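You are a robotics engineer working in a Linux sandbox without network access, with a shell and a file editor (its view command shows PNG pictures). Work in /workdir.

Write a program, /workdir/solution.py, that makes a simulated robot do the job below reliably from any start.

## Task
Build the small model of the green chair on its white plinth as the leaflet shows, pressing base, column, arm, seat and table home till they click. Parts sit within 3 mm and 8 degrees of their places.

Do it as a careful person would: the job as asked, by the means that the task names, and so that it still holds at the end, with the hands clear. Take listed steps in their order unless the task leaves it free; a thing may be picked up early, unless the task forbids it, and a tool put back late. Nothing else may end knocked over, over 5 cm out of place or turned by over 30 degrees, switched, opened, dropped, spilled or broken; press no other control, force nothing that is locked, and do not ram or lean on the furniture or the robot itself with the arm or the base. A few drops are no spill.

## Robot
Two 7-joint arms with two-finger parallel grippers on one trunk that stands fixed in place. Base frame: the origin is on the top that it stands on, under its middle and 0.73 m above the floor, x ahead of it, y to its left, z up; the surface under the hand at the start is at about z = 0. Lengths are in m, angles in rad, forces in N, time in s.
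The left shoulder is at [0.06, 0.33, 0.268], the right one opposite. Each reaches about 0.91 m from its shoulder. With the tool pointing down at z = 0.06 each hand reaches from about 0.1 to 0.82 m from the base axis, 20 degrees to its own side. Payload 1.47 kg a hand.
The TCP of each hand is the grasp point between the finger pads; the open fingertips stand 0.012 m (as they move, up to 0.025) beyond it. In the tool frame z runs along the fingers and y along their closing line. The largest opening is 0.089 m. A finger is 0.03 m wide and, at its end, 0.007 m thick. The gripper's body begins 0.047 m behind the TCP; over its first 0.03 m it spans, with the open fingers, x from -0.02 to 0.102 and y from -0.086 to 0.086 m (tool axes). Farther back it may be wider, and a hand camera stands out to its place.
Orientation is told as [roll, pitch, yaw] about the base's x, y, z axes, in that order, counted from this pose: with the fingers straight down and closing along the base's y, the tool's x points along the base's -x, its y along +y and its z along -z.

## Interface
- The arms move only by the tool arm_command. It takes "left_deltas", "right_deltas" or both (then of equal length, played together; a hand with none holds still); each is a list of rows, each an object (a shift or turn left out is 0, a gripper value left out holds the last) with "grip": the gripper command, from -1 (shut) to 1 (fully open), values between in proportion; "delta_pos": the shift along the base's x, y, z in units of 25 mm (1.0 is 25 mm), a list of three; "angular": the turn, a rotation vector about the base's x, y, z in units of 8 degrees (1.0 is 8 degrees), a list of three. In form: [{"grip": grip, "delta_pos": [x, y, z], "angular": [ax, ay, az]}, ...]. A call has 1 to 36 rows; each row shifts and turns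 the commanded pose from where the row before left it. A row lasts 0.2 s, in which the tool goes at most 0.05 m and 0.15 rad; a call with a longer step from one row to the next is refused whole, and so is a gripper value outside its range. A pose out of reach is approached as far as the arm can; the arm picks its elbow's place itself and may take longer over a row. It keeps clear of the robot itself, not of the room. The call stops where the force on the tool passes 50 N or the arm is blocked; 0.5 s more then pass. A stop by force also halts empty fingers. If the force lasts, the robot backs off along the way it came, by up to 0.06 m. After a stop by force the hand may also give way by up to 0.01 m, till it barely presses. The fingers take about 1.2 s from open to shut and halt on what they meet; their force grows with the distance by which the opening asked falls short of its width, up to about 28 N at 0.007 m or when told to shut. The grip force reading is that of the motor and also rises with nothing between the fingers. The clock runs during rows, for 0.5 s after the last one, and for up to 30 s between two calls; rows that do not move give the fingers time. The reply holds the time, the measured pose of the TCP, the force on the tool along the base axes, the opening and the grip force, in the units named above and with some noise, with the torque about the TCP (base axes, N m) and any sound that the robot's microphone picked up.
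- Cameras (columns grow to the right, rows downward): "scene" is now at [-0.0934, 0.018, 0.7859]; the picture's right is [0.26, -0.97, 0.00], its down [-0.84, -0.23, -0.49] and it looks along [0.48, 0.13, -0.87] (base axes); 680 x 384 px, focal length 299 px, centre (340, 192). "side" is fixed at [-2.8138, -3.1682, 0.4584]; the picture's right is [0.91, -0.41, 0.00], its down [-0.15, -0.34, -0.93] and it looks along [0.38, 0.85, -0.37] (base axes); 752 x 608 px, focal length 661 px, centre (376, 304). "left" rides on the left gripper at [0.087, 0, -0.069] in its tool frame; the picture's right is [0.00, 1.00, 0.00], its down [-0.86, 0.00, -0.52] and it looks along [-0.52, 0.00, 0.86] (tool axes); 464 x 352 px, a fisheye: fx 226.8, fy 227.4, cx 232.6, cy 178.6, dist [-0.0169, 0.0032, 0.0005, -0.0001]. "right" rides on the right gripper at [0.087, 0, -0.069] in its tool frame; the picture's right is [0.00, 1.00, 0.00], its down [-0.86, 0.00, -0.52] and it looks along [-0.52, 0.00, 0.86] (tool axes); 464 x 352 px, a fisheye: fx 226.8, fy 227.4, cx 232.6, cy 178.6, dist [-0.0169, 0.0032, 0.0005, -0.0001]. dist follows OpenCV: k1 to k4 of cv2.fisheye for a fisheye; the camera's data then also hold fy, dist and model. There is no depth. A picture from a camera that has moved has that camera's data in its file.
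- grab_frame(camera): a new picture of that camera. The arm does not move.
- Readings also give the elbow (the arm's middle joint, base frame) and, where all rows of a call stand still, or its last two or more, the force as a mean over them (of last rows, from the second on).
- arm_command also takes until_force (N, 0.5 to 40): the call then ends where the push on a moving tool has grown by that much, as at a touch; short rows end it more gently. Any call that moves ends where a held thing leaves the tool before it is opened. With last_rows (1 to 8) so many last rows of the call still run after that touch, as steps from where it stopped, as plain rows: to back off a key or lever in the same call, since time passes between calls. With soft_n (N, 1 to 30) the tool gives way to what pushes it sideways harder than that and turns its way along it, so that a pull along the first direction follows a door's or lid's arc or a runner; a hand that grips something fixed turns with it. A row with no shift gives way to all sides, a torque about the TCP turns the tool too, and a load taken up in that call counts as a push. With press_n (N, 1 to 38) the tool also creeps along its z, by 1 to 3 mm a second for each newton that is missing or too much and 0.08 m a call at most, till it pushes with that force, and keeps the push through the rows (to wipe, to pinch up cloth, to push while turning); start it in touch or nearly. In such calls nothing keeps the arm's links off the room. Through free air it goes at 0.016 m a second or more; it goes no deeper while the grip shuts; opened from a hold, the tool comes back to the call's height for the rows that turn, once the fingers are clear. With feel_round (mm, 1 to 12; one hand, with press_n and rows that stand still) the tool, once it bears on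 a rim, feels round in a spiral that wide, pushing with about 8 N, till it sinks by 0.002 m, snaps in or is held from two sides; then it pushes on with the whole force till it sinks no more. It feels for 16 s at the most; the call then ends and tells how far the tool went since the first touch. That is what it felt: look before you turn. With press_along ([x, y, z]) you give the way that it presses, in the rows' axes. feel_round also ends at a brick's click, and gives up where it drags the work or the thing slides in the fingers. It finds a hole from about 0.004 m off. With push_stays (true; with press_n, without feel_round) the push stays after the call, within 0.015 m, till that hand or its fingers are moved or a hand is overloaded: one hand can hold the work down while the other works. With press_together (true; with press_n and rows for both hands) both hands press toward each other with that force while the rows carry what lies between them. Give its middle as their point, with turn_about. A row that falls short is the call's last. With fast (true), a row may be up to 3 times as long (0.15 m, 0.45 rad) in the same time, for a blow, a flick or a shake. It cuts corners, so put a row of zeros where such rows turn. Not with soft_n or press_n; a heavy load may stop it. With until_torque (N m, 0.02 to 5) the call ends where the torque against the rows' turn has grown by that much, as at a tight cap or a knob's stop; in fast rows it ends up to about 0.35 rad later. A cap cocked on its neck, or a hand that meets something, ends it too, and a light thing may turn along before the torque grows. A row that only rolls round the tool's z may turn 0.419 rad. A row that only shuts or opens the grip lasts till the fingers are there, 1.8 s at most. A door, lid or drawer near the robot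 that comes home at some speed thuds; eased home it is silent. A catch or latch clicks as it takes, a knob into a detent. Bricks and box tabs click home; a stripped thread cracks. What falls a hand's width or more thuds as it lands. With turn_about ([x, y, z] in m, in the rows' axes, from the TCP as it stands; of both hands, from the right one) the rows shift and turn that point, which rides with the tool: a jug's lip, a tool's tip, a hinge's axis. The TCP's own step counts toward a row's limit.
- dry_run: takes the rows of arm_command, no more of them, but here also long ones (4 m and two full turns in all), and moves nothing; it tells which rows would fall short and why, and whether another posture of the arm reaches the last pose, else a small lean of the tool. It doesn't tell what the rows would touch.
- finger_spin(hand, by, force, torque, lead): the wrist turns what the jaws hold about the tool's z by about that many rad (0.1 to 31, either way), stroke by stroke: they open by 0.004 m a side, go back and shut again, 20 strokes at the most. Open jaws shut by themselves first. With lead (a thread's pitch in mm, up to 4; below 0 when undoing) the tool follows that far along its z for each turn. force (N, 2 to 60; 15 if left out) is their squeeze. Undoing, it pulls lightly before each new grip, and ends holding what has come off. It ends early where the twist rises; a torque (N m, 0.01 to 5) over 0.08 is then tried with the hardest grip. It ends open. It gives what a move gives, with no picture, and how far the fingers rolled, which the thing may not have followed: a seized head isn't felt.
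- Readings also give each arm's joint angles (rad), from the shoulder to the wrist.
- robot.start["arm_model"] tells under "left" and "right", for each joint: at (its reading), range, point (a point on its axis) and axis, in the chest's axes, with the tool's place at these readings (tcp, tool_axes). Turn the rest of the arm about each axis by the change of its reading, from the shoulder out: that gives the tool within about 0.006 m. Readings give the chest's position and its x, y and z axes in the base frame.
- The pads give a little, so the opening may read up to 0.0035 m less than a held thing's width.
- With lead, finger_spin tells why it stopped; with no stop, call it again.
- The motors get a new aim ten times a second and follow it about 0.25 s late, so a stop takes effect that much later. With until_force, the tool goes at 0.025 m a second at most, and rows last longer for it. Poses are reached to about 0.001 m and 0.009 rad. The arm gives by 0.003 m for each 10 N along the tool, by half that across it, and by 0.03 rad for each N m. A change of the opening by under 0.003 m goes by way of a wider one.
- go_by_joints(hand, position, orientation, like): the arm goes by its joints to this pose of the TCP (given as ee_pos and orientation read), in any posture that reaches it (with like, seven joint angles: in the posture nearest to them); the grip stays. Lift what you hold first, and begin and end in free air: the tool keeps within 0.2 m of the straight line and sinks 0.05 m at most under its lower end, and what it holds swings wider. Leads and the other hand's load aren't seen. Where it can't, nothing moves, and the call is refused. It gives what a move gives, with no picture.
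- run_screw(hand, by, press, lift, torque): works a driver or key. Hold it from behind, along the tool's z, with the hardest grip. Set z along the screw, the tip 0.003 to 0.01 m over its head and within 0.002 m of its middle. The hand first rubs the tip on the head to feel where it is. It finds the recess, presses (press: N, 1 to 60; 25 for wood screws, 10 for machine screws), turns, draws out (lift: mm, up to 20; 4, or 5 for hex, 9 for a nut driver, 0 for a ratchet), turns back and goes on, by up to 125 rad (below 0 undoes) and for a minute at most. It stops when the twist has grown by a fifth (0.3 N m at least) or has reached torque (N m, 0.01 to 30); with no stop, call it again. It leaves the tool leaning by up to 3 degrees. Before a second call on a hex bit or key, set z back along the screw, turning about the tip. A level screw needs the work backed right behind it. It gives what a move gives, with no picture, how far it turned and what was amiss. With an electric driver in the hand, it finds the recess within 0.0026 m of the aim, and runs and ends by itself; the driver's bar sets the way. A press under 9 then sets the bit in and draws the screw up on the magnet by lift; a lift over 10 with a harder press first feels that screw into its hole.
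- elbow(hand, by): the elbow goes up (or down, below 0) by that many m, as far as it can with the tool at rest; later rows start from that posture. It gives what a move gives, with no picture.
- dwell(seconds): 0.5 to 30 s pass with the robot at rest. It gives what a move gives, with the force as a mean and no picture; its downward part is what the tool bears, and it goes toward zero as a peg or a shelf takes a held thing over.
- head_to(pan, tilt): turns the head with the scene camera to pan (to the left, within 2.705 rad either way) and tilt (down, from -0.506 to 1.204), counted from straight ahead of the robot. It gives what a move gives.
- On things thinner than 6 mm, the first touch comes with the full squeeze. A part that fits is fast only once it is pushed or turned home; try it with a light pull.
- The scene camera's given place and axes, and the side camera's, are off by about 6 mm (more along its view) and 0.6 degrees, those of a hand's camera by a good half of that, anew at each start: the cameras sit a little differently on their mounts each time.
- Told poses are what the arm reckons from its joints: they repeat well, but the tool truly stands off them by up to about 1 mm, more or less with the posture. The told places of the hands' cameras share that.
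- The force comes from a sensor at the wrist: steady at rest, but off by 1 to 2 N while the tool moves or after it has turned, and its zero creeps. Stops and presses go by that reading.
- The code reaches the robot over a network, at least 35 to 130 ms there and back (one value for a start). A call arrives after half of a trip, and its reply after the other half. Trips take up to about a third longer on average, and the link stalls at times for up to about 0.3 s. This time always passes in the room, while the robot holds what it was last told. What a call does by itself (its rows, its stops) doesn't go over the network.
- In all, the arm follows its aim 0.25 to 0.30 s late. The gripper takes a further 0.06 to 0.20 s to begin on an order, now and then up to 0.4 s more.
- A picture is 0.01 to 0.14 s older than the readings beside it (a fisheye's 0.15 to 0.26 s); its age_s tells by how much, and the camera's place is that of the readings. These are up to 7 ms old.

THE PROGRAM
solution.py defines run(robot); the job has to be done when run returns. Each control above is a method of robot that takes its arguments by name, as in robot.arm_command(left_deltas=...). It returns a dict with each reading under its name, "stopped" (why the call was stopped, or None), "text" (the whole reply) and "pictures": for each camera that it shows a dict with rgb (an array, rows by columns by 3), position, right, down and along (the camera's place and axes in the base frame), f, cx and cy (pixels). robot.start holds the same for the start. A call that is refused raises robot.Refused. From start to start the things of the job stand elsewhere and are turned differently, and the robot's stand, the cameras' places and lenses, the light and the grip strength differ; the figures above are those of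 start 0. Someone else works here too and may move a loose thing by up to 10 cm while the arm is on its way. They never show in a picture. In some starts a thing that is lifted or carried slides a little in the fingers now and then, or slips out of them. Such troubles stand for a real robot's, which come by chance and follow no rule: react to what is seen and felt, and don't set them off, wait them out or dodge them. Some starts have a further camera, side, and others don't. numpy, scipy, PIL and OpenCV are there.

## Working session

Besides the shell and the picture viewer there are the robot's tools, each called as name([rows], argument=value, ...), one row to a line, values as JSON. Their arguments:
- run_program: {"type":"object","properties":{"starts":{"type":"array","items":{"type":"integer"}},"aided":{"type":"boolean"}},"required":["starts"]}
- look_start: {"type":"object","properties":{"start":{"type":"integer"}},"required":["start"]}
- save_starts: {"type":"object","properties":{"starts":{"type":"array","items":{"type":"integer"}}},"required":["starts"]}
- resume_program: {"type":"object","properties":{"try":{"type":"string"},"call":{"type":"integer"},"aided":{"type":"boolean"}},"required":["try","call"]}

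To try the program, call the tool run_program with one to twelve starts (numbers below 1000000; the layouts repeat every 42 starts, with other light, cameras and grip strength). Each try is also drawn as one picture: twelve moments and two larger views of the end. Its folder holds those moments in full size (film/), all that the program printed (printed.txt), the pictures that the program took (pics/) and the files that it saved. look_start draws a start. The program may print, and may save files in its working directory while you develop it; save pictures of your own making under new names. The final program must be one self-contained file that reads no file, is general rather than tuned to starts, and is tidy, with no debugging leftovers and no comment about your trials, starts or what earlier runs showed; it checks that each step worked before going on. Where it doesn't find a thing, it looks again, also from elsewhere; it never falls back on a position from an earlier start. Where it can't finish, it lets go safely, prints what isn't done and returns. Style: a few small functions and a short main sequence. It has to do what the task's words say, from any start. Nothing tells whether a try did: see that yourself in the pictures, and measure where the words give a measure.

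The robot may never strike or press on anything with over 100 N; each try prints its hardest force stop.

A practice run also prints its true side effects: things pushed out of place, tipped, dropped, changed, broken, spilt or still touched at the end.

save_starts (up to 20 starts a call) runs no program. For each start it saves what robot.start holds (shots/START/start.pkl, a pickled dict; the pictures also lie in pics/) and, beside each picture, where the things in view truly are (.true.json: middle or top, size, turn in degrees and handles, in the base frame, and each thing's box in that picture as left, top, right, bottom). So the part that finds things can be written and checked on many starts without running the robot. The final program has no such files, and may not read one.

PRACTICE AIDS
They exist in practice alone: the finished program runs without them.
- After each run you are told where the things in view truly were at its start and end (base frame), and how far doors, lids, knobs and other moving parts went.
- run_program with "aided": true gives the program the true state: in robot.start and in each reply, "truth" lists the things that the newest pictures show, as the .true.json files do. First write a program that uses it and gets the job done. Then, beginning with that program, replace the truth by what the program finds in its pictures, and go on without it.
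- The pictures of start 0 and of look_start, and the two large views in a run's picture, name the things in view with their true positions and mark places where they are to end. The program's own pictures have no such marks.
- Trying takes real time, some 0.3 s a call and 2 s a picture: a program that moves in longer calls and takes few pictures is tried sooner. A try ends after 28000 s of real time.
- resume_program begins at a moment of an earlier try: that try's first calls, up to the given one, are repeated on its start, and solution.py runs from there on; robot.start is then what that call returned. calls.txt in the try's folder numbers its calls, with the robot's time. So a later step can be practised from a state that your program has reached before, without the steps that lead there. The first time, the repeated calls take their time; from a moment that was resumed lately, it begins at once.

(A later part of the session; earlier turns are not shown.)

```bash
cd /workdir; cat src/f_find.py src/g_robot.py
```

```text
# ---------------------------------------------------------------- finding things in pictures

CELL = 4 * MM


def lattice(low, high, cell):
    return np.stack(np.meshgrid(*[np.arange(a, b + cell / 2, cell) for a, b in zip(low, high)], indexing="ij"), -1)


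def cover(view, things):
    """Mask of the pixels that show these things."""
    mask = np.zeros(view.grey.shape, np.uint8)
    for thing in things:
        for hull in thing.shape.hulls:
            corners = apply(thing.pose, hull.points)
            corners = corners if len(corners) > 8 else np.linspace(corners, corners[:, None], 5).reshape(-1, 3)
            if (apply(inv(view.pose), corners)[:, 2] > 0).all():
                cv2.fillConvexPoly(mask, cv2.convexHull(view.project(corners).round().astype(np.int32)), 1)
    return cv2.dilate(mask, np.ones((3, 3)))


def bench_mask(view, walls):
    """Mask of the pixels that look down between the walls and the robot."""
    rays, walls = view.pixel_rays(), np.r_[walls, [[1, 0, 0, 0.04]]]
    ends = view.eye + rays * view.eye[2] / np.maximum(-rays[..., 2:], 0.01)
    return cv2.resize(((ends @ walls[:, :3].T + walls[:, 3]).min(-1) > 0).astype(np.float32), view.grey.shape[::-1])


def seen(views, images, masks, points):
    """For each point, the mean of the images over the views that show it, the near ones counting most."""
    total = np.zeros(points.shape[:-1] + (3,))
    for view, image, mask in zip(views, images, masks):
        weight = 1 / dot(points - view.eye, points - view.eye)[..., None]
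        total[..., :2] += weight * sample(np.dstack([image * mask, mask]).astype(np.float32), view.project(points))
        total[..., 2:] += weight
    return total[..., 0] / np.maximum(total[..., 1], 0.35 * total[..., 2])


def find_walls(views):
    """Planes along the far and the left edge of the bench's wooden top."""
    cells = lattice((0.1, -0.7, 0), (1.1, 1.2, 0), 5 * MM)[:, :, 0]
    wood = seen(views, [tones(view.rgb)["wood"] for view in views], [view.clear for view in views], cells) > 0.5
    patches = ndimage.label(ndimage.binary_opening(wood, np.ones((7, 7))))[0]
    large = (patches > 0) & (np.bincount(patches.ravel())[patches] > 600)
    far, left = cells[large.sum(1) > 15, 0, 0].max(), cells[0, large.sum(0) > 25, 1].max()
    return np.array([[-1, 0, 0, far - 0.005], [0, -1, 0, left - 0.005]])


def find_clutter(views, low, high, known):
    """Tall things that are no part of the kit: no view shows the bench or a known thing through them."""
    points = lattice((*low[:2], 0.06), (*high[:2], 0.3), 8 * MM)
    images = [(1 - tones(view.rgb)["wood"]) * (1 - cover(view, known)) for view in views]
    solid = np.ones(points.shape[:3], bool)
    for level in range(points.shape[2]):
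        below = solid[..., level].copy()
        solid[below, level:] = seen(views, images, [view.clear for view in views], points[below, level])[:, None] > 0.85
    patches, count = ndimage.label(solid[..., 0], np.ones((3, 3)))
    for patch in range(1, count + 1):
        cloud = points[solid & (patches == patch)[..., None]]
        if cloud[:, 2].max() > 0.1:
            corners = (np.r_[cloud, cloud * (X + Y)][:, None] / MM + box((-9, 9), (-9, 9), [9])).reshape(-1, 3)
            yield Thing("clutter", Shape([corners[ConvexHull(corners).vertices]], spacing=8), None, np.eye(4))


def find_fixture(thing, views, low, high, others):
    """The pose of something that lies flat on the bench, facing the robot: its tone inside, another round it."""
    cells, reach = lattice((*low[:2], 0.0119), (*high[:2], 0.0119), 2 * MM)[:, :, 0], 0.24
    votes = [np.where(cover(view, others), -1, 2 * match[thing.tone] - match["wood"] - match["white"])
             for view in views for match in [tones(view.rgb)]]
    votes, best = seen(views, votes, [view.clear for view in views], cells), []
    offsets = lattice((-reach, -reach, 0.0119), (reach, reach, 0.0119), 2 * MM)[:, :, 0]
    gap = Shape([np.concatenate(thing.shape.hulls[0].points / MM * [[X + Y + Z], [X + Y]])]).distance(offsets)
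    inside, ring = (gap < 0) * (1 + 5 * (gap > -0.015)), (gap < 0.018) & (thing.shape.distance(offsets) > 0.003)
    for yaw in range(-20, 21):
        kernel = ndimage.rotate(inside / inside.sum() - ring / ring.sum(), yaw, reshape=False, order=1)
        scores = cv2.filter2D(votes, -1, kernel, borderType=cv2.BORDER_REPLICATE)
        best.append((scores.max(), scores.argmax(), yaw))
    score, cell, yaw = max(best)
    return shift(cells.reshape(-1, 3)[cell] * (X + Y)) @ turn(Z * yaw * DEG), score


@functools.cache
def probes(shape, count=60):
    """Points on a shape, and points just beside it."""
    faces = np.concatenate([surface_points(hull, shape.spacing) for hull in shape.hulls[:shape.coloured]])
    eyes = shape.middle + unit(RANDOM.normal(size=(12, 3)))
    beside = np.concatenate([point + out * 7 * MM for point, out in (shape.outline(eye, MM) for eye in eyes)])
    return np.r_[RANDOM.choice(thinned(faces, shape.spacing), count), RANDOM.choice(beside, count)]


def apart(shape, pose, other):
    """How far two poses of a shape differ, turns that map it onto itself not counting."""
    return shape.distance(apply(inv(pose) @ other, shape.corners)).max()


def blobs(volume, radius):
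    """The cells round which most of a volume's weight lies within about a radius."""
    weight = [ndimage.gaussian_filter(np.maximum(volume, 0), share * radius / CELL, truncate=2.5, mode="nearest")
              for share in (0.4, 1)]
    weight = weight[0] - 0.8 * weight[1]
    peaks = np.argwhere((weight == ndimage.maximum_filter(weight, 5)) & (weight > 0.15 * weight.max()))
    return peaks[np.argsort(-weight[tuple(peaks.T)])[:6]]


def likely_poses(part, volume, cell, place):
    """Climb from many random poses round a cell to a few, with scores, in which a part fills the blob there."""
    size, local = part.shape.radius, probes(part.shape)
    pivot, first = local[:len(local) // 2].mean(0), np.maximum(cell - int(2 * size / CELL) - 4, 0)
    volume = volume[tuple(map(slice, first, cell + int(2 * size / CELL) + 5))]
    count, offsets = int(80 + 3000 * size), (np.argwhere(volume > -1) + first - cell) * CELL
    weights = np.maximum(volume.ravel(), 1e-6) ** 2 * (norm(offsets) < 1.2 * size)
    turns, places = part.guesses(20 * count).as_matrix(), RANDOM.choice(offsets, 20 * count, p=weights / weights.sum())
    places -= dot(turns, RANDOM.choice(local[:len(local) // 2] - pivot, (20 * count, 1)))
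    for blur in (0.12, 0.06, 0):
        blurred = ndimage.gaussian_filter(volume, blur * size / CELL)
        for _ in range(8):
            tries = max(3, count // len(places)) if len(places) <= count else 1
            steps = RANDOM.normal(0, MM + 0.6 * blur * size, (len(places), tries, 6)) * (np.arange(tries) > 0)[:, None]
            swings = Rotation.from_rotvec(steps[..., 3:].reshape(-1, 3) / (size + 0.01)).as_matrix()
            turns, places = swings.reshape(-1, tries, 3, 3) @ turns[:, None], places[:, None] + steps[..., :3]
            cells = (turns @ (local - pivot).T + places[..., None]) / CELL + (cell - first)[:, None]
            on, beside = np.split(ndimage.map_coordinates(blurred, np.moveaxis(cells, 2, 0), order=1, mode="nearest"), 2, -1)
            scores = on.mean(-1) - np.maximum(beside, 0).mean(-1) * (1 - 6 * blur)
            keep = np.argsort(-scores.max(1))[:int(np.clip(0.85 * len(places), 16, count))]
            turns, places, scores = (values[keep, scores.argmax(1)[keep]] for values in (turns, places, scores))
    found = []
    for score, attitude, offset in zip(scores, turns, places):
        pose = shift(place + offset) @ turn(rotvec(attitude)) @ shift(-pivot)
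        if len(found) < 4 and all(apart(part.shape, pose, other) > 0.12 * size + MM for _, other in found):
            found.append((score, pose))
    return found


def credit(thing, pose, views, others):
    """How believable a pose is: its outline is seen, and the thing neither hovers nor sinks into the bench."""
    points = apply(pose, thing.shape.corners)
    gap = min([points[:, 2].min()] + [max(other.distance(points).min(), 0) for other in others])
    return agreement(thing, pose, views, others) - 0.3 * ramp(abs(gap), 2 * MM, 8 * MM)


def marked(part, poses, points, views, image):
    """For each pose, the mean of an image (a function of the view) at those points (mm) of a part that it shows."""
    scores = np.zeros(len(poses))
    for view in views:
        values = sample(image(view), view.project(apply(poses, points * MM)))
        for k, eye in enumerate(apply(inv(poses), view.eye[None])[:, 0]):
            scores[k] += np.mean(values[k] * (part.shape.depth(eye, unit(points * MM - eye)) > norm(points * MM - eye) - 3 * MM))
    return scores / len(views)


def right_way_round(part, pose, views):
    """Tell poses of one outline apart, by a castor's bright stem, the sign's lettering or the tablet's dark screen."""
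    def specks(view):
        size = int(8 * MM / PIXEL / norm(view.eye - pose[:3, 3])) | 1
        return cv2.morphologyEx(view.rgb[..., 2], cv2.MORPH_TOPHAT, np.ones((size + 2, size + 2))).clip(0, 0.6)

    if part.name == "castor":
        attitudes = [np.eye(4)] + [turn(Z * k * 10 * DEG) @ turn(Y * tilt * DEG) for k in range(36) for tilt in (16, 90, 129)]
        poses = shift(apply(pose, 9 * MM * Z[None])) @ attitudes @ shift(-9 * MM * Z)
        scores = marked(part, poses, box([0], [0], (20, 21.5)), views, lambda view: cv2.dilate(specks(view), None) ** 0.5)
        poses[poses[:, 2, 2] > 0.9] = poses[0]
    elif part.name in ("sign", "tablet"):
        poses = pose @ shift(part.shape.middle) @ [turn(axis * np.pi) for axis in (0 * X, X, Y, Z)] @ shift(-part.shape.middle)
        marks = ((-1.8, 1.8), specks) if part.name == "sign" else ([2], lambda view: (0.7 - view.rgb[..., 2]).clip(-0.3, 0.3))
        scores = marked(part, poses, box(marks[0], range(-18, 19, 3), [19]), views, marks[1]) + poses[:, 2, 2].round()
    else:
        lying = part.looks == ROUND and pose[2, 2] < 0.9
        return tool_pose(pose[:3, 3], pose[:3, 2], np.cross(Z, pose[:3, 2])) if lying else pose
    log("  marks", scores[0], scores[1:].max(), np.arccos(poses[1 + scores[1:].argmax(), 2, 2]) / DEG)
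    return poses[np.argmax(scores + 0.04 * poses[:, 2, 2])]


def grounded(part, pose, views, others):
    """Refit a part that seems to rest on the bench or on a board, so that it does."""
    gaps = apply(pose, part.shape.corners)[:, 2].min() - np.array([0, BOARD * MM])
    gap = min(gaps, key=abs)
    return fit(part, shift(-Z * gap) @ pose, views, others, (4, 2), LEVEL) if abs(gap) < 3 * MM and part.shape.radius < 0.05 else pose


class Search:
    """Looks for parts within a box, from what a set of views shows there besides the known things."""

    def __init__(self, views, low, high, known, walls):
        self.views, self.points, self.known = views, lattice(low, high, CELL), list(known)
        hiding = [thing for thing in known if thing.shape.middle[2] > 0.03 or isinstance(thing, Part)]
        self.masks = [(view.clear * (1 - cover(view, hiding)), bench_mask(view, walls)) for view in views]
        self.taken, self.volumes = self.points[..., 2] < -MM, {}
        for thing in known:
            self.exclude(thing, -MM)

    def exclude(self, thing, margin):
        corners = apply(thing.pose, thing.shape.corners)
        near = ((self.points > corners.min(0) - margin) & (self.points < corners.max(0) + margin)).all(-1)
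        self.taken[near] |= thing.distance(self.points[near]) < margin

    def volume(self, tone):
        """How well each cell matches a tone; beyond the bench only a mismatch counts. A coarse glance comes first."""
        if tone not in self.volumes:
            images = [tones(view.rgb)[tone].astype(np.float32) for view in self.views]
            masks = [shown * np.maximum(bench, image < 0.3) for image, (shown, bench) in zip(images, self.masks)]
            spread = [cv2.dilate(image, np.ones((9, 9))) for image in images]
            glance = seen(self.views, spread, masks, self.points[::3, ::3, ::3]) > 0.45
            promising = glance[np.ix_(*[np.minimum(np.arange(1, n + 1), n - 1) // 3 for n in self.taken.shape])]
            self.volumes[tone], promising = np.zeros(self.taken.shape, np.float32), promising & ~self.taken
            self.volumes[tone][promising] = seen(self.views, images, masks, self.points[promising]) ** 3
        return np.where(self.taken, -0.5, self.volumes[tone])

    def guesses(self, part):
        """Rows of (score, pose, doubt): in its holder's socket, where it was before, and where its tone is seen."""
        volume = self.volume(part.tone)
        girth = int(0.9 * sum(hull.area for hull in part.shape.hulls) ** 0.5 / CELL)
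        volume -= ndimage.grey_opening(np.where(self.taken, 1, volume), (girth, girth, 1), mode="nearest") * ~self.taken
        found = sorted([(*guess, FREE) for cell in blobs(volume, part.shape.radius)
                        for guess in likely_poses(part, volume, cell, self.points[tuple(cell)])], key=lambda row: -row[0])
        best, (holder, socket) = found[0][0] if found else 0, SOCKETS.get(part.name, (None, None))
        return ([(best + 0.15, thing.pose @ shift(np.multiply(socket, MM)), LEVEL) for thing in self.known if thing.name == holder]
                + [(best, part.pose, FREE)] * (part.pose is not None) + found[:8])

    def fitted(self, part, score, guess, doubt):
        middle = part.middle(guess)
        views = sorted(self.views, key=lambda view: norm(middle - view.eye) / (view.shows(middle) + 0.1))[:6]
        reach = (0.005 + 0.2 * part.shape.radius) / PIXEL / norm(middle - views[0].eye)
        pose = fit(part, guess, views, self.known, np.geomspace(max(reach, 3), 2, 6).round(), doubt)
        return score, credit(part, pose, views, self.known), pose, views

    def find(self, part):
        """The pose in which the views show a part, and how believable it is."""
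        found = []
        for _ in range(2):
            if all(row[1] < 0.65 for row in found):
                found += [self.fitted(part, *guess) for guess in self.guesses(part)]
                for score, _, pose, _ in sorted(found, key=lambda row: row[0] + row[1])[-1:]:
                    found += [self.fitted(part, score, pose @ twin, FREE) for twin in part.twins]
        log(part.name, *[x for f in sorted(found, key=lambda f: -f[0] - f[1])[:2] for x in f[:3]])
        _, sure, pose, views = max(found, key=lambda row: row[0] + row[1], default=(0, 0, None, None))
        return grounded(part, right_way_round(part, pose, views), views, self.known) if found else None, sure


# ---------------------------------------------------------------- the robot

class Rig:
    """The robot, with its newest readings and with what it knows of the room."""

    def __init__(self, robot):
        self.robot, self.reading, self.clicks = robot, robot.start, 0
        chest = np.array(robot.start["chest position"])
        self.arms = {hand: Arm(robot.start["arm_model"][hand], chest) for hand in HANDS}
        self.cameras = {hand: Camera(robot.start["pictures"][hand]) for hand in HANDS}
        self.aim = {hand: self.pose(hand) for hand in HANDS}
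        self.things, self.loads, self.parked, self.walls, self.bumps = [], {}, {}, None, 0

    def call(self, control, **arguments):
        self.reading = getattr(self.robot, control)(**arguments)
        self.clicks += "snap" in str(self.reading.get("heard"))
        for hand, (part, grasp) in list(self.loads.items()):
            part.pose = self.pose(hand) @ inv(grasp)
            if self.opening(hand) < 1.5 * MM:
                del self.loads[hand]
                part.pose, part.sure = shift(-Z * part.points()[:, 2].min()) @ part.pose, 0
                raise Failed(f"the {part.name} slipped out of the fingers")
        return self.reading["stopped"]

    def pose(self, hand):
        pose = shift(self.reading[hand + "_ee_pos"])
        pose[:3, :3] = Rotation.from_euler("xyz", self.reading[hand + "_orientation"]).as_matrix() * [-1, 1, -1]
        return pose

    def joints(self, hand):
        return np.array(self.reading[hand + "_joint angles"])

    def opening(self, hand):
        return self.reading[hand + "_grip_width"]

    def force(self, hand):
        return np.array(self.reading[hand + "_contact_force"])

    def others(self, *without):
        return [thing for thing in self.things if thing not in without and thing.pose is not None]

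    def surroundings(self, hand, without=(), other_parked=False):
        """What is in a hand's way."""
        other, arm = OTHER[hand], self.arms[OTHER[hand]]
        joints = self.parked[other] if other_parked else self.joints(other)
        points = [thing.points() for thing in self.others(*without, *self.loads.get(hand, [])[:1])]
        points.append(apply(arm.pose(joints), gripper(self.opening(other)).points))
        return Surroundings(self.arms[hand], self.walls, np.concatenate(points), np.r_[MAST, arm.spheres(joints)])

    def load_points(self, hand):
        if hand not in self.loads:
            return np.zeros((0, 3))
        thing, grasp = self.loads[hand]
        return apply(inv(grasp), thinned(thing.shape.points, 8 * MM))

    def travel(self, hand, poses, like=None):
        """Go through free air to the first of some poses to which there is a way; tells whether there was one."""
        room, opening = self.surroundings(hand), self.opening(hand)
        goals = (goal for pose in poses for goal in itertools.islice(
            room.postures(pose, opening, self.joints(hand), True) if like is None else room.like(pose, opening, like), 1))
        for goal in itertools.islice(goals, 5):
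            for _ in range(3):
                route = room.route(self.joints(hand), goal, opening, self.load_points(hand))
                if route is None:
                    log("no route", hand, self.joints(hand), goal)
                    break
                if all(self.swing(hand, joints) for joints in route):
                    return True
                room.spheres = room.spheres + [0, 0, 0, 0.01]
        return False

    def swing(self, hand, goal):
        """One straight stretch in joint space, halved where it bows out far. Where that is refused, rows go part of it."""
        start = self.joints(hand)
        places = self.arms[hand].pose(np.linspace(start, goal, 9))[:, :3, 3]
        bow = norm(places - np.linspace(places[0], places[-1], 9)).max()
        if bow > 0.12 or places[:, 2].min() < places[[0, -1], 2].min() - 0.03:
            return self.swing(hand, (start + goal) / 2) and self.swing(hand, goal)
        for share in np.linspace(0, 1, int(norm(goal - start) / 0.4) + 2)[1:]:
            if self.take_posture(hand, goal):
                break
            if self.slide(hand, self.arms[hand].pose(start + (goal - start) * share)):
                return False
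        if self.reading["stopped"]:
            self.bumps += 1
            self.walls[:2, 3] -= 0.015
            self.take_posture(hand, start)
            raise Failed("an arm met something on its way")
        return True

    def take_posture(self, hand, joints):
        pose = self.arms[hand].pose(joints)
        orientation = Rotation.from_matrix(pose[:3, :3] * [-1, 1, -1]).as_euler("xyz")
        try:
            self.move(hand, pose, "go_by_joints", {"hand": hand, "position": pose[:3, 3].tolist(),
                                                   "orientation": orientation.tolist(), "like": joints.tolist()})
        except self.robot.Refused:
            log("refused", hand, self.joints(hand), joints, str(__import__("sys").exc_info()[1])[-120:])
            return False
        return True

    def move(self, hand, pose, control, arguments):
        try:
            self.call(control, **arguments)
        finally:
            self.aim[hand] = self.pose(hand) if self.reading["stopped"] or distance(self.pose(hand), pose) > 3 * MM else pose

    def slide(self, hand, pose, step=0.015, **limits):
        """Go to a pose in a straight line; tells whether something stopped the hand."""
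        way, swing = (pose - self.aim[hand])[:3, 3], rotvec(pose @ inv(self.aim[hand]))
        count = int(np.clip(np.ceil(max(norm(way) / step, norm(swing) / 0.1)), 1, 36))
        row = {"delta_pos": (way / count / 0.025).tolist(), "angular": (swing / count / (8 * DEG)).tolist()}
        self.move(hand, pose, "arm_command", {hand + "_deltas": [row] * count, **limits})
        return self.aim[hand] is not pose

    def nudge(self, hand, way, step=0.015, **limits):
        return self.slide(hand, shift(way) @ self.aim[hand], step, **limits)

    def grip(self, hand, opening):
        self.call("arm_command", **{hand + "_deltas": [{"grip": float(np.clip(opening / WIDE * 2 - 1, -1, 1))}]})
        return self.opening(hand)

    def view(self, hand, picture):
        view, other = View(picture, self.cameras[hand]), OTHER[hand]
        own = self.arms[hand].spheres(self.joints(hand))[self.arms[hand].link < 5]
        view.mask_robot([(gripper(self.opening(h)), self.pose(h)) for h in HANDS],
                        np.r_[MAST, own, self.arms[other].spheres(self.joints(other))])
        return view

    def picture(self, hand):
        """A view from a hand at rest, which also tells where exactly the hand has come to stand."""
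        self.call("dwell", seconds=0.5)
        view = self.view(hand, self.robot.grab_frame(camera=hand)["pictures"][hand])
        self.aim[hand] = shift((view.told @ inv(CAMERA) - self.pose(hand))[:3, 3] / 2) @ self.pose(hand)
        return view

    def park(self, *hands):
        """Hold hands open and high in front of their shoulders, with their cameras looking down."""
        for hand in hands * 2:
            pose = pointing_down(self.arms[hand].points[0] + (0.36, -0.03, 0.26), np.pi, 20 * DEG)
            if abs(self.pose(hand) - pose).max() < 0.02 or self.travel(hand, [pose], self.parked.get(hand)):
                self.parked.setdefault(hand, self.joints(hand))
                if self.opening(hand) < 0.08 and hand not in self.loads:
                    self.grip(hand, WIDE)
```

```bash
cd /workdir; cat src/h_plan.py src/i_look.py src/j_job.py
```

```text
# ---------------------------------------------------------------- choosing hand and grasp

LIFT = 0.045
# The part's pose, the tool's pose, the arm's posture, how far the fingers open, and by how much the part is left to drop there.
Station = collections.namedtuple("Station", "cost part tool joints opening drop")
Move = collections.namedtuple("Move", "cost hand grasp take leave")


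def behind(tool, way=0.05):
    return tool @ shift(-Z * way)


def above(pose, way=LIFT):
    return shift(Z * way) @ pose


def turns(pose, count):
    return pose @ np.array([turn(Z * k * 2 * np.pi / count) for k in range(count)])


class Site:
    """The ways in which the hands can take or leave a part at one place, in any of some equal poses."""

    def __init__(self, rooms, part, poses, drops=(0,), costs=0):
        self.rooms, self.part, self.poses, self.drops = rooms, part, poses, drops
        self.station, tools = functools.cache(self.best_station), poses @ part.tools[:, None]
        self.costs, corners = costs + 2 * (1 + tools[..., 2, 2]), gripper(0).corners
        corners = np.insert(corners[ConvexHull(corners).vertices], 3, 1, axis=1)
        for plane in [(0, 0, 1, drops[-1]), *rooms["left"].walls]:
            self.costs[(plane @ tools @ corners.T).min(-1) < 0] = np.inf

    def best_station(self, hand, index):
        room, grasp, options = self.rooms[hand], self.part.grasps[index], []
        for cost, pose in zip(self.costs[index], self.poses):
            for drop, tight in itertools.product(self.drops * bool(np.isfinite(cost)), (0, SPARE / 2)):
                tool, opening = above(pose, drop) @ grasp.pose, grasp.width + SPARE - tight
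                if room.hand_gap(tool, opening) > 0.5 * MM and room.hand_gap(tool, grasp.width) > 0.5 * MM:
                    crowding = norm(ramp(room.thing_gaps(above(tool, 0.005), opening), 0.015, 0) ** 2)
                    options.append(Station(cost + 150 * (drop + tight) + 0.1 * crowding, pose, tool, None, opening, drop))
                    break
        stations = (station._replace(cost=station.cost + room.strain(joints, room.arm_gap(joints)), joints=joints)
                    for station in sorted(options, key=cheapness) for joints in working_posture(room, station.tool, station.opening))
        return min(itertools.islice(stations, 5), key=cheapness, default=None)


def cheapness(option):
    return option.cost


def working_posture(room, tool, opening):
    """A posture for a tool's pose from which it can be both drawn back and lifted, if there is one."""
    ends = behind(tool), above(tool)
    for joints in itertools.islice(room.postures(tool, opening, None), 2):
        if all(room.hand_gap((tool + end) / 2, opening) > 0 and list(room.like(end, opening, joints)) for end in ends):
            return [joints]
    return []


def moves(part, source, goal, firm):
    """Ways to bring a part from one site to another in a single grasp, roughly the best first."""
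    costs = np.array([grasp.cost if grasp.firm or not firm else np.inf for grasp in part.grasps])
    costs += RANDOM.random(len(costs)) * 0.3 * part.failures
    least = costs + np.min(source.costs, 1) + np.min(goal.costs, 1)
    for index, hand in itertools.product(np.argsort(least)[:np.isfinite(least).sum()], HANDS):
        if part.allows(index) and (take := source.station(hand, index)) and (leave := goal.station(hand, index)):
            yield Move(costs[index] + take.cost + leave.cost, hand, part.grasps[index], take, leave)


def best_move(part, source, goal, firm, count=8):
    return min(itertools.islice(moves(part, source, goal, firm), count), key=cheapness, default=None)


def free_sites(rig, rooms, part):
    """Sites on the bare bench, away from the model and from everything else, where a part could be set down."""
    rests = [part.resting(down) for down in (*part.rests, -part.pose[2, :3])]
    room, points = rooms["left"], thinned(part.shape.points, 8 * MM)
    for margin in np.geomspace(0.07, 0.008, 3000):
        place = RANDOM.uniform((-0.3, -0.38, 0), (0.22, 0.38, 0))
        pose = rig.things[0].pose @ shift(place) @ turn(Z * RANDOM.uniform(-np.pi, np.pi)) @ RANDOM.choice(rests)
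        spread = apply(pose, points)
        if (min(room.tree.query(spread, distance_upper_bound=margin)[0].min(), room.wall_gap(spread).min()) > margin
                and rig.model.distance(spread).min() > margin + 0.01):
            yield Site(rooms, part, turns(pose, part.looks), (0, 2 * MM, 4 * MM))


def plan(rig, part, aside=False):
    """The next move for a part and whether it ends in the model; else it leads to a site that allows a better grasp."""
    rooms = {hand: rig.surroundings(hand, [part], other_parked=True) for hand in HANDS}
    astray = np.arange(part.looks) % (part.looks // part.folds) > 0
    source, options = Site(rooms, part, turns(part.pose, part.looks), costs=1.5 * astray), []
    goal = Site(rooms, part, turns(part.target, part.folds), (0,) if part.clicks else tuple(np.arange(0, part.depth / 2, 2.2 * MM)))
    if not aside and (move := best_move(part, source, goal, True)):
        return move, True
    for site in itertools.islice(free_sites(rig, rooms, part), 40):
        if move := best_move(part, source, site, False, 2):
            there = Site(rooms, part, site.poses)
            onward = best_move(part, there if aside else goal, there, True, 2)
            options.append(move._replace(cost=move.cost + (onward.cost if onward else 40 - 10 * site.poses[0, 2, 2])))
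        if sum(1 if option.cost < 30 else 0.25 for option in options) >= 3:
            break
    return min(options, key=cheapness, default=None), False


# ---------------------------------------------------------------- looking

SURE = 0.55


def viewpoints(rig, thing, distance, taken, blinds):
    """Tool poses that show a thing well, from directions unlike those of the views taken so far."""
    middle, points = thing.middle(), apply(thing.pose, probes(thing.shape)[:30])
    azimuth, height = RANDOM.uniform((0, 15 * DEG), (2 * np.pi, 55 * DEG), (70, 2)).T
    ways = np.column_stack([np.cos(azimuth) * np.cos(height), np.sin(azimuth) * np.cos(height), np.sin(height)])
    eyes, worth = middle + ways * distance * RANDOM.uniform(1, 2, (70, 1)), []
    blinds = [other for other in rig.others(thing) + blinds if other.distance(middle[None]) < distance]
    for eye, way in zip(eyes, ways):
        free = [other.shape.depth(eye, unit(points - eye), other.pose) > norm(points - eye) - 0.004 for other in blinds]
        unlike = min([1] + [norm(np.cross(way, unit(view.eye - middle))) for view in taken])
        worth.append(ramp(np.all(free, 0).mean(), 0.25, 1) ** 2 * unlike / norm(eye - middle))
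    return (looking(eyes[k], middle, roll) for k in np.argsort(worth)[::-1] if worth[k] for roll in (0, 0.6, -0.6))


def look(rig, thing, count, distance=0.0, taken=()):
    """Add views of a thing from several sides, taken by a hand that holds nothing."""
    views, distance = list(taken), max(distance, 0.11 + 1.4 * thing.shape.radius)
    blinds = [Thing("hand", gripper(rig.opening(hand)), None, rig.pose(hand)) for hand in rig.loads]
    hands = sorted(set(HANDS) - set(rig.loads), key=lambda hand: abs(norm(rig.arms[hand].points[0] - thing.middle()) - 0.55))
    for _ in range(count):
        for hand in hands:
            if rig.travel(hand, viewpoints(rig, thing, distance, views, blinds)):
                views.append(rig.picture(hand))
                break
    return views


def scan(rig, middle):
    """Views of the whole bench, from high above and from all sides."""
    views, phase = [], RANDOM.uniform(180, 220)
    for hand, sides in (("right", (-0.3, -0.1)), ("left", (0.08, 0.26))):
        home = rig.arms[hand].points[0] + (0.3, 0, 0.1)
        for k in range(10):
            target = middle + (-0.11, sides[k % 2], 0)
            eye = target + turn(Z * (phase + 36 * k) * DEG)[:3, 0] * (0.22, 0.12, 0.28)[k % 3] + 0.36 * Z
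            if rig.travel(hand, (looking(eye + (home - eye) * pull, target, roll)
                                 for pull in (0, 0.2, 0.4, 0.6) for roll in (0, 0.6, -0.6))):
                views.append(rig.picture(hand))
        rig.park(hand)
    return views


def bench_box(rig, top):
    return np.array([0.04, rig.things[0].pose[1, 3] - 0.45, -CELL]), np.r_[rig.walls[:2, 3], top]


def survey(rig):
    """Find the walls, the plinth, the fixtures and the parts. Till then the hands stay high and near their start."""
    views = [rig.view(hand, rig.robot.start["pictures"][hand]) for hand in HANDS]
    ceiling, leftmost = [0, 0, 1, -0.18], max(rig.arms["left"].points[0, 1] + 0.15, rig.pose("left")[1, 3] + 0.09)
    rig.walls = np.array([[-1, 0, 0, 0.64], [0, -1, 0, leftmost], ceiling])
    rig.park("right", "left")
    views += [rig.picture(hand) for hand in HANDS]
    rig.walls[1] = find_walls(views)[1]
    plinth = Thing("plinth", plinth_shape(), "white")
    views += scan(rig, find_fixture(plinth, views, (0.1, -0.5), rig.walls[:2, 3], [])[0][:3, 3])
    for camera in rig.cameras.values():
        calibrate(camera, views)
    rig.walls = find_walls(views)
    plinth.pose = find_fixture(plinth, views, (0.1, -0.5), rig.walls[:, 3], [])[0]
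    plinth.pose = fit(plinth, plinth.pose, views, reaches=(4, 3, 2, 2), doubt=LEVEL)
    rig.things.append(plinth)
    low, high = bench_box(rig, 0)
    for thing in fixtures():
        thing.pose, score = find_fixture(thing, views, low, high - 0.03 * X, rig.things)
        log(thing.name, score, thing.pose)
        rig.things.append(thing)
    rig.things += kit()
    find_parts(rig, views)
    rig.things.append(Thing("unseen", Shape([box((200, 750), (-300, -20), (0, 190))], spacing=15), None, shift(Y * low[1])))
    rig.model = Thing("model", Shape([box((-215, 125), (-120, 120), (0, 240))]), None, plinth.pose)
    log("plinth", plinth.pose, rig.walls[:, 3])
    plinth.pose = fit(plinth, plinth.pose, look(rig, plinth, 4), rig.others(plinth), (3, 2, 2), LEVEL)
    log("plinth", plinth.pose)


def named(rig, name):
    return next(thing for thing in rig.things if thing.name == name)


def loose_parts(rig):
    return [thing for thing in rig.things if isinstance(thing, Part) and not thing.built]


def find_parts(rig, views):
    """Find all loose parts anew, the large ones first."""
    parts = loose_parts(rig)
    for part in parts:
        part.pose = None
    for large in (True, False):
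        low, high = bench_box(rig, 0.154 if large else 0.104)
        if not large and not any(thing.name == "clutter" for thing in rig.things):
            rig.things += find_clutter(views, low - 0.12 * Y, high - 0.05, rig.others())
        search = Search(views, low, high, rig.others(), rig.walls)
        for part in parts:
            if (part.name in ("seat", "table", "star base")) == large:
                part.pose, part.sure = search.find(part)
                if part.pose is not None:
                    search.exclude(part, 0.005)
                    search.known.append(part)


def search_round(rig, part, views, reach):
    middle, reach = part.middle(), part.shape.radius + reach
    low, high = np.r_[middle[:2] - reach, -CELL], middle + np.multiply(reach, (1, 1, 1.3))
    pose, part.sure = Search(views, low, high, rig.others(part), rig.walls).find(part) if len(views) > 1 else (None, 0)
    part.pose = pose if part.sure > 0.6 * SURE else part.pose
    return part.sure > SURE


def locate(rig, part):
    """Measure from close by how a part lies. If it is not there, look round about, and then over the whole bench."""
    for wider in (0, 1, 2):
        if wider == 2 or part.pose is None:
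            find_parts(rig, scan(rig, rig.things[0].pose[:3, 3]))
        elif wider == 1:
            search_round(rig, part, look(rig, part, 5, 0.3), 0.15)
        if part.pose is not None and search_round(rig, part, look(rig, part, 3), 0.02):
            return
    raise Failed(f"the {part.name} is nowhere to be seen")


# ---------------------------------------------------------------- taking and placing

def approach(rig, hand, pose, start):
    """Go the last stretch to a pose, slowly at its end; tells whether the hand met something."""
    near = pose + (start - pose) * min(1, 0.012 / norm((start - pose)[:3, 3]))
    return rig.slide(hand, near, 0.005, until_force=5) or rig.slide(hand, pose, 0.0015, until_force=4)


def release(rig, hand, station):
    rig.loads.pop(hand, None)
    rig.grip(hand, max(station.opening, rig.opening(hand) + SPARE / 2))
    rig.slide(hand, behind(rig.aim[hand]), until_force=10)


def take(rig, part, move):
    hand, grasp, tool = move.hand, move.grasp, move.take.tool
    rig.park(*HANDS)
    rig.grip(hand, move.take.opening)
    if not rig.travel(hand, [behind(tool)], move.take.joints):
        raise Failed(f"there is no way to the {part.name}")
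    still_there = agreement(part, part.pose, [rig.picture(hand)], rig.others(part))
    log("pregrasp", still_there, vs_truth(rig, part))
    if still_there < 0.3:
        raise Failed(f"the {part.name} has moved")
    if approach(rig, hand, tool, behind(tool)) and distance(rig.pose(hand), tool) > 3 * MM:
        log("met at", inv(tool) @ rig.pose(hand))
        rig.slide(hand, behind(tool))
        raise Failed(f"something is in the way to the {part.name}")
    if grasp.propped:
        rig.nudge(hand, -Z * 0.005, 0.5 * MM, until_force=1.5)
    width = rig.grip(hand, 0)
    log("width", width, grasp.width)
    if not 0.6 * grasp.width < width < grasp.width + 1.5 * MM:
        release(rig, hand, move.take)
        raise Failed(f"the fingers did not close on the {part.name} as they should")
    rig.loads[hand] = part, inv(move.take.part) @ rig.aim[hand]
    if rig.nudge(hand, Z * LIFT, until_force=12):
        release(rig, hand, move.take)
        raise Failed(f"the {part.name} does not come free")


def measure_grasp(rig, hand):
    """See with both cameras how the part lies in the fingers."""
    views = look(rig, rig.loads[hand][0], 2, taken=[rig.picture(hand)])
    part, grasp = rig.loads[hand]
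    tool, others = rig.aim[hand], rig.others(part)
    part.pose = fit(part, tool @ inv(grasp), views, others, (12, 8, 5, 3, 2, 2), (0.003, 0.5 * MM, 0.0015, 0.02, 0.1, 0.01), tool[:3, :3])
    log("in hand", agreement(part, tool @ inv(grasp), views, others), agreement(part, part.pose, views, others), grasp @ inv(tool) @ part.pose)
    log("   vs truth", vs_truth(rig, part), "parent", *[(fit(p, p.pose, views, rig.others(p), (3, 2), (MM, 1e-6)) - p.pose)[:3, 3] / MM for p in [part.parent] if p])
    rig.loads[hand] = part, inv(part.pose) @ tool
    return rig.loads[hand][1]


def press_home(rig, hand, part, tool, drop):
    """Press a part down, harder each time, feeling for its hole while it stands high; tells whether it is home."""
    def height():
        return (rig.pose(hand) - tool)[2, 3] - drop

    def home():
        return rig.clicks > 0 if part.clicks else height() < 2.5 * MM

    for force in (3, 5, 8) if part.clicks else (2,):
        if force == 3 or not home():
            feel = {"feel_round": 4} if height() > 2.5 * MM else {}
            rig.call("arm_command", **{hand + "_deltas": [{}] * 8}, press_n=force, press_along=[0, 0, -1], **feel)
            rig.aim[hand] = rig.pose(hand)
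            log("pressed", force, feel, (rig.pose(hand) - tool)[:3, 3] / MM, rig.force(hand), rig.reading["stopped"])
    return home()


def leave(rig, part, move, final):
    hand, station, depth = move.hand, move.leave, part.depth * final
    if not rig.travel(hand, [above(station.tool)], station.joints):
        raise Failed(f"there is no way to carry the {part.name}")
    for _ in range(3):
        tool, rig.clicks = station.part @ measure_grasp(rig, hand), 0
        if not rig.slide(hand, above(tool, max(depth, station.drop) + 0.004), 0.005, until_force=5):
            rig.slide(hand, above(tool, -1.5 * MM), MM, until_force=3)
        log("lowered", (rig.pose(hand) - tool)[:3, 3] / MM, rig.force(hand))
        if not final or press_home(rig, hand, part, tool, station.drop):
            return release(rig, hand, station)
        rig.nudge(hand, Z * (above(tool) - rig.aim[hand])[2, 3])
    raise Failed(f"the {part.name} does not go into its place")


def put_back(rig, move):
    """Lower what the hand still holds where it came from, or else straight down, and let it go."""
    if move.hand in rig.loads:
        rig.park(OTHER[move.hand])
        rig.travel(move.hand, [above(move.take.tool)], move.take.joints)
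        rig.nudge(move.hand, -Z * rig.loads[move.hand][0].points()[:, 2].min(), 0.003, until_force=3)
        release(rig, move.hand, move.take)


def sits(part):
    """Whether a part is within 3 mm and 8 degrees of its place."""
    angle = norm(rotvec(inv(part.pose) @ turns(part.target, part.looks if part.looks < ROUND else 180))).min()
    log("sits?", part.name, (part.pose - part.target)[:3, 3] / MM, angle / DEG)
    return norm((part.pose - part.target)[:3, 3]) < 3 * MM and angle < 8 * DEG


def check(rig, part, hand):
    views, others = look(rig, part, 2, taken=[rig.picture(hand)]), rig.others(part)
    part.pose = fit(part, part.pose, views, others, doubt=(0.004, 0.02))
    part.sure = agreement(part, part.pose, views, others)
    log("check", part.sure, vs_truth(rig, part))
    return sits(part) and part.sure > 0.3


def gap_from_above(points, other):
    return cKDTree(points[:, :2]).query(other.points()[:, :2])[0].min()


def clear_site(rig, part):
    """Set aside the parts that lie on the plinth, and those over which the table is going to hang."""
    for other in loose_parts(rig):
        if other.pose is not None and other is not part and other.name != part.name:
            on_plinth = gap_from_above(rig.things[0].points(), other) < 3 * MM
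            if on_plinth or part.name == "table" and gap_from_above(apply(part.target, part.shape.points), other) < 0.05:
                carry(rig, other, aside=True)


def carry(rig, part, aside=False):
    """Find a part and bring it into the model, or a step nearer to that, or out of the way."""
    rig.park(*HANDS)
    locate(rig, part)
    if not aside and not part.clicks and sits(part):
        part.built = True
        return
    move, final = plan(rig, part, aside)
    if move is None:
        near = [other for other in loose_parts(rig) if other.pose is not None and other is not part]
        blocker = min(near, key=lambda other: gap_from_above(part.points(), other) - other.middle()[2], default=None)
        if aside or not blocker:
            raise Failed(f"no hand can grasp the {part.name}")
        return carry(rig, blocker, aside=True)
    log("move", part.name, final, move.cost, move.hand, "take", move.take.cost, lean(move.take.tool), "leave", move.leave.cost, lean(move.leave.tool), move.leave.drop, move.grasp.pose, move.leave.part)
    try:
        take(rig, part, move)
        leave(rig, part, move, final)
    finally:
        put_back(rig, move)
    part.pose = move.leave.part
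    part.built = final and (check(rig, part, move.hand) or part.clicks)


def build_in(rig, name, parent, place):
    """One step of the leaflet. Gives the part that was built in."""
    target = rig.things[0].pose.copy()
    target[:3, 3] = apply(named(rig, parent).pose, np.multiply([place], MM))
    for attempt in range(10):
        part = max((part for part in loose_parts(rig) if part.name == name),
                   key=lambda part: part.sure - 0.2 * part.failures + (part.pose is not None and distance(part.pose, target) < 0.03))
        part.target, part.parent = target, named(rig, parent)
        try:
            clear_site(rig, part)
            carry(rig, part)
        except Failed as reason:
            log("FAILED", reason)
            part.failures += 1
            if part.failures > MAXFAIL or rig.bumps > 3:
                raise
        if part.built:
            return part
    raise Failed(f"the {name} does not sit in its place")


def run(robot):
    rig, steps = Rig(robot), list(STEPS)
    try:
        survey(rig)
        while steps:
            build_in(rig, *steps[0])
            steps.pop(0)
    except Failed as reason:
        print(f"Stopped, as {reason}. Not built in:", ", ".join(step[0] for step in steps))
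    rig.park(*HANDS)
```

```bash
cd /workdir; cat exp.py; cat tplan.py; cat why.py; cat off.py; cat ed.py; cat lg.sh; cat tfind.py
```

```text
def run(robot):
    rig=Rig(robot); rig.walls=np.array([[-1,0,0,.73],[0,-1,0,.88]]); rig.park("right","left"); out=[]
    for hand in HANDS:
        for base in ([.06,.33,0],[.06,-.33,0],[-.01,0,0]):
            base=np.array(base); n=0
            for _ in range(3000):
                az=RANDOM.uniform(-1.3,1.3); d=np.array([np.cos(az),np.sin(az),0]); 
                if base[1]*d[1]>.1: continue
                Rm=turn(RANDOM.normal(0,.35,3)*(X+Y))@pointing_down((0,0,0),RANDOM.uniform(-np.pi,np.pi))
                T0=shift(base+d*.22+Z*RANDOM.uniform(.03,.05))@Rm; T1=shift(-d*.1)@T0
                if not len(rig.arms[hand].postures(T0,.2)) or not len(rig.arms[hand].postures(T1,.2)): continue
                A=rig.pose(hand); sw=rotvec(T0@inv(A))
                rows=[{"delta_pos":((T0-A)[:3,3]/.025).tolist(),"angular":(sw/(8*DEG)).tolist()}]+[{"delta_pos":(-d*.004/.025).tolist()}]*35
                if n%20==0: rig.grip(hand,(.03,.015)[n//20%2])
                try: r=robot.dry_run(**{hand+'_deltas':rows})
                except robot.Refused as e: r={'text':'REF '+str(e)}
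                out.append(dict(hand=hand,base=base,T0=T0,d=d,w=rig.opening(hand),r={k:v for k,v in r.items() if k not in('pictures','truth')},q={h:rig.joints(h) for h in HANDS})); n+=1
                if n==40: break
    pickle.dump(out,open('dry.pkl','wb'))
# offline: plan all steps for surveyed layouts with a kinematic dummy (no pictures)
from off import *
import off
from off import _f
G=off.__dict__; VERBOSE[0]='-v' in sys.argv
def dummy(run):
    rig,_=load(run,[]); rig.reading=dict(rig.reading)
    if os.path.exists(f'runs/{run}/state0.pkl'): rig,_=state(run,0); rig.reading=dict(rig.reading); rig.parked={}
    else:
        *T,rig.walls=pickle.load(open(f'tmp/{run}.found','rb')); fresh=[Thing("plinth", plinth_shape(), "white")]+fixtures()+kit()
        for name,pose,c in T:
            t=Thing(name,Shape([c],spacing=8),None) if c is not None else fresh.pop([f.name for f in fresh].index(name)); t.pose=pose; t.sure=.8; rig.things.append(t)
        low,high=bench_box(rig,0)
        rig.things.append(Thing("unseen", Shape([box((200, 750), (-300, -20), (0, 190))], spacing=15), None, shift(Y * low[1])))
        rig.model = Thing("model", Shape([box((-215, 125), (-120, 120), (0, 240))]), None, rig.things[0].pose)
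    def setq(h,q):
        T=rig.arms[h].pose(q); rig.reading.update({h+'_ee_pos':T[:3,3],h+'_orientation':Rotation.from_matrix(T[:3,:3]*[-1,1,-1]).as_euler('xyz'),h+'_joint angles':q}); rig.aim[h]=T
        for hh,(p,g) in rig.loads.items(): p.pose=rig.pose(hh)@inv(g)
    def swing(h,q): setq(h,q); rig.n+=1; return True
    def slide(h,pose,*a,**k):
        Q=rig.arms[h].postures(pose,0); setq(h,Q[norm(Q-rig.joints(h)).argmin()]); rig.clicks+=1; return False
    def grip(h,w): rig.reading[h+'_grip_width']=w or rig.want; return w or rig.want
    def picture(h): return types.SimpleNamespace(eye=(rig.pose(h)@CAMERA)[:3,3])
    rig.swing,rig.slide,rig.grip,rig.picture,rig.n=swing,slide,grip,picture,0
    return rig
OUT=[]
def locate(rig,part):
    n=len(look(rig,part,3))
    if n<3: OUT.append(f'({n} views)')
def measure_grasp(rig,hand):
    n=len(look(rig,rig.loads[hand][0],2,taken=[rig.picture(hand)]))
    if n<3: OUT.append(f'({n} inhand)')
    return rig.loads[hand][1]
_plan=plan
def plan(rig,part,aside=False):
    t=time.time(); m,f=_plan(rig,part,aside); rig.want=m and m.grasp.width
    if not(m and f and m.cost<2.5 and time.time()-t<8): OUT.append(part.name+('' if f else '*' if aside else '~')+(' %.1f%s %s/%s t%d'%(m.cost,m.hand[0],lean(m.take.tool),lean(m.leave.tool),np.arccos(m.leave.part[2,2])/DEG) if m else ' NONE')+' %ds'%(time.time()-t))
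    return m,f
_log=log
def log(*a):
    _log(*a)
    if a[0] in('FAILED','no route'): OUT.append(f'[{a[0]} {a[1]}]')
G.update(locate=locate,measure_grasp=measure_grasp,plan=plan,log=log,agreement=lambda *a:1,vs_truth=lambda *a:'',press_home=lambda *a:True,check=lambda *a:True,MAXFAIL=2)
if __name__=='__main__':
  for run in [a for a in sys.argv[1:] if a!='-v'] or SURVEYS:
    rig=dummy(run); OUT.clear(); t0=time.time()
    try:
        for s in STEPS: build_in(rig,*s)
    except Failed as e: OUT.append('STOP '+str(e))
    print(run,'%ds %d swings:'%(time.time()-t0,rig.n),' | '.join(OUT),flush=True)
# usage: python why.py RUN:part[:n]   which constraint blocks the take
from tplan import *
def stage(r,tool,w):
    c=apply(tool,gripper(w).corners)
    if c[:,2].min()<.0005: return 0,'bench',c[:,2].min()
    if r.wall_gap(c).min()<.0005: return 1,'wall',r.wall_gap(c).min()
    g=r.thing_gaps(tool,w).min(initial=1)
    if g<.0005: return 2,'things',g
    g=r.hand_gap(tool,w)
    if g<.0005: return 3,'robot',g
    Q=r.arm.postures(tool)
    if not len(Q): return 4,'ik',0
    a=r.arm_gap(Q)
    if a.max()<ARM_GAP: return 5,'arm',a.max()
    if not list(r.postures(tool,w)): return 6,'own',max(r.hand_gap(tool,w,q) for q in Q)
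    if not working_posture(r,tool,w): return 7,'ends',min(r.hand_gap(e,w) for e in (behind(tool),above(tool)))
    return 8,'OK',0
if __name__=='__main__':
  for a in sys.argv[1:]:
    run,name,*n=a.split(':'); rig=dummy(run); rig.park(*HANDS); ps=[t for t in rig.things if t.name.startswith(name) and (name!='table' or t.name=='table')]
    p=ps[int(n[0])] if n else ps[0]; order=[s[0] for s in STEPS]
    rig.things=[t for t in rig.things if t.name not in order[:order.index(p.name)]]
    for h in HANDS:
        r=rig.surroundings(h,[p],True); R=collections.defaultdict(list); S=Site({'left':r},p,turns(p.pose,p.looks))
        for i,g in enumerate(p.grasps):
          if np.isfinite(S.costs[i]).any() and p.allows(i):
            for pose in turns(p.pose,p.looks): k,nm,v=stage(r,pose@g.pose,g.width+SPARE/2); R[k,nm].append(v)
        print(a,h,', '.join('%s %d (%.0f)'%(k[1],len(v),max(v)*1e3) for k,v in sorted(R.items())))
import pickle, numpy as np, cv2, sys, time, types, glob, os
from PIL import Image
from tools_sheet import sheet
def _f(x):
    if isinstance(x,np.ndarray) and x.shape==(4,4): return '<%s %s>'%(np.round(x[:3,3]*1e3,1).tolist(),np.round(rotvec(x)/DEG,1).tolist())
    if isinstance(x,np.ndarray): return str(np.round(x,3).tolist())
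    if isinstance(x,(float,np.floating)): return '%.4g'%x
    return str(x)
VERBOSE=[0]
def log(*a):
    if VERBOSE[0]: print(*map(_f,a))
def say(*a): print(*map(_f,a))
for f in sorted(glob.glob('/workdir/src/*.py')): exec(compile(open(f).read(),f,'exec'))
np.set_printoptions(precision=2,suppress=True,linewidth=200)
def shots(run):
    out=[]
    with open(f'/workdir/runs/{run}/shots.pkl','rb') as f:
        while 1:
            try: out.append(pickle.load(f))
            except EOFError: return out
def pin_y(run):
    i=int(run.split('start')[1])%42
    return .104+{25:50,9:400,**{k:100 for k in (2,3,6,13,22,34,37)},**{k:200 for k in (30,31,41)}}.get(i,0)/1e3
def load(run,idx=None):
    S=shots(run); r0=dict(S[0]['read']); r0.setdefault('arm_model',pickle.load(open('/workdir/shots/0/start.pkl','rb'))['arm_model'])
    r0['pictures']={**pickle.load(open('/workdir/shots/0/start.pkl','rb'))['pictures'],**({s['hand']:s['pic'] for s in S[:2]} if S[0]['hand']!=S[1]['hand'] else {})}
    rig=Rig(types.SimpleNamespace(start=r0)); V=[]
    for i,s in enumerate(S):
        if idx is not None and i not in idx: continue
        rig.reading=s['read']; v=rig.view(s['hand'],s['pic']); v.raw=s['pic']['rgb']; v.s=s; v.n=i; V.append(v)
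    if os.path.exists(f'/workdir/tmp/{run}.mount'):
        for h,m in pickle.load(open(f'/workdir/tmp/{run}.mount','rb')).items(): rig.cameras[h].mount=m
    return rig,V
def truths(V):
    out=[]
    for v in V[::-1]:
        for t in v.s['truth'] or []:
            if not any(o['name']==t['name'] and norm(np.subtract(o['centre'],t['centre']))<(.012 if 'castor' in t['name'] or 'marker' in t['name'] else .2) for o in out): out.append(t)
    return out
def overlay(v,thing,pose,size=300,others=(),zoom=1.15):
    p,o,e,c=outline_errors(thing,pose,v,2,others); uv=v.project(apply(pose,thing.shape.corners))
    m=(uv.min(0)+uv.max(0))/2; k=size/(np.ptp(uv,axis=0).max()*zoom+8)
    im=cv2.warpAffine(v.raw,np.array([[k,0,size/2-k*m[0]],[0,k,size/2-k*m[1]]]),(size,size),flags=cv2.INTER_CUBIC)
    im=(255*(im/max(np.percentile(im,99),1)).clip(0,1)**.75).astype(np.uint8)
    for q,ee,cc in zip((v.project(p)-m)*k+size/2,e,c): cv2.circle(im,q.round().astype(int),1,(0,255,0) if abs(ee)<1 and cc>.4 else (255,0,0),-1)
    return Image.fromarray(im)
SURVEYS=[os.path.basename(p) for p in sorted(glob.glob('/workdir/runs/02[45]_*'))]
class _U(pickle.Unpickler):
    def persistent_load(s,n): return globals()[n]
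def state(run,k,idx=()):
    S=shots(run); rig,_=load(run,[]); *T,d=_U(open(f'/workdir/runs/{run}/state{k}.pkl','rb')).load(); rig.__dict__.update(d)
    fresh=[Thing("plinth", plinth_shape(), "white")]+fixtures()+kit(); rig.things=[]; V={}
    for name,pose,shape,extra in T:
        t=Thing(name,shape,None) if shape else fresh.pop([f.name for f in fresh].index(name)); t.pose=pose; t.__dict__.update(extra); rig.things.append(t)
    for i in idx:
        s=S[i]; rig.reading=s['read']; v=rig.view(s['hand'],s['pic']); v.raw=s['pic']['rgb']; v.s=s; v.n=i; V[i]=v
    return rig,V
def P(x,y,z,*r): return shift(np.array([x,y,z])*MM)@turn(np.array(r or (0,0,0))*DEG)
def lean(T): return '%d°'%round(np.arccos(np.clip(-T[2,2],-1,1))/DEG)
import sys
def ed(f,*pairs):
    f=f if '.' in f else [x for x in __import__('glob').glob('/workdir/src/'+f+'*.py')][0]
    s=open(f).read()
    for a,b in zip(pairs[::2],pairs[1::2]):
        if s.count(a)!=1: print('!! MATCHES',s.count(a),f,a[:70]); continue
        s=s.replace(a,b)
    open(f,'w').write(s)
def cut(f,a,b,new):
    f=f if '.' in f else __import__('glob').glob('/workdir/src/'+f+'*.py')[0]
    s=open(f).read(); i=s.index(a); j=s.index(b,i) if b else len(s); open(f,'w').write(s[:i]+new+s[j:])
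# usage: sh lg.sh RUN FROMSTEP [N]
sed -n "/=== STEP $2 /,\$p" runs/$1/log.txt | grep -v "  marks" | sed -E 's/^\[ *([0-9]+) c([0-9]+) p([0-9]+)\]/\1 c\2 p\3/; s/, / /g' | cut -c1-${W:-150} | head -${3:-50}
# offline survey on recorded scan pictures; saves tmp/RUN.found
from off import *
def tilt(T): return round(np.arccos(np.clip(T[2,2],-1,1))/DEG)
VERBOSE[0]='-v' in sys.argv
def report(things,TR):
    out=[]
    for p in things:
        if not isinstance(p,Part): continue
        if p.pose is None: out.append(p.name+' NONE'); continue
        c=[t_ for t_ in TR if t_['name'].endswith(p.name)]
        c=min(c,key=lambda c:norm(c['centre']-p.middle())); e=(p.middle()-c['centre'])*1e3
        if p.name=='star base': e=np.array([norm((p.pose[:3,3]-c['centre'])[:2])*1e3-7.7,0,e[2]])
        tt=tilt(p.pose) if p.name!='sign' else min(tilt(p.pose),180-tilt(p.pose))
        ok=norm(e)<4.5 and abs(tt-c['tilt'])<(25 if p.name=='castor' else 8)
        if not ok or p.sure<.6: out.append('%s %.2f%s'%(p.name,p.sure,'' if ok else ' BAD %s t%d/%d'%(e.round().astype(int).tolist(),tt,c['tilt'])))
    return ' | '.join(out)
if __name__=='__main__':
  for run in [a for a in sys.argv[1:] if a!='-v'] or SURVEYS:
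    rig,V=load(run,range(24)); TR=truths(V); t0=time.time()
    if not os.path.exists(f'/workdir/tmp/{run}.mount'):
        for c in rig.cameras.values(): calibrate(c,V)
        pickle.dump({h:c.mount for h,c in rig.cameras.items()},open(f'/workdir/tmp/{run}.mount','wb'))
    rig.walls=find_walls(V); plinth=Thing('plinth',plinth_shape(),'white',shift(.409,pin_y(run),0)); rig.things=[plinth]
    low,high=bench_box(rig,0)
    for t in fixtures(): t.pose,_=find_fixture(t,V,low,high-.03*X,rig.things); rig.things.append(t)
    rig.things+=kit(); find_parts(rig,V)
    pickle.dump([(t.name,t.pose,t.shape.corners/MM if t.tone is None else None) for t in rig.things]+[rig.walls],open(f'tmp/{run}.found','wb'))
    print(run,round(time.time()-t0),report(rig.things,TR),flush=True)
```

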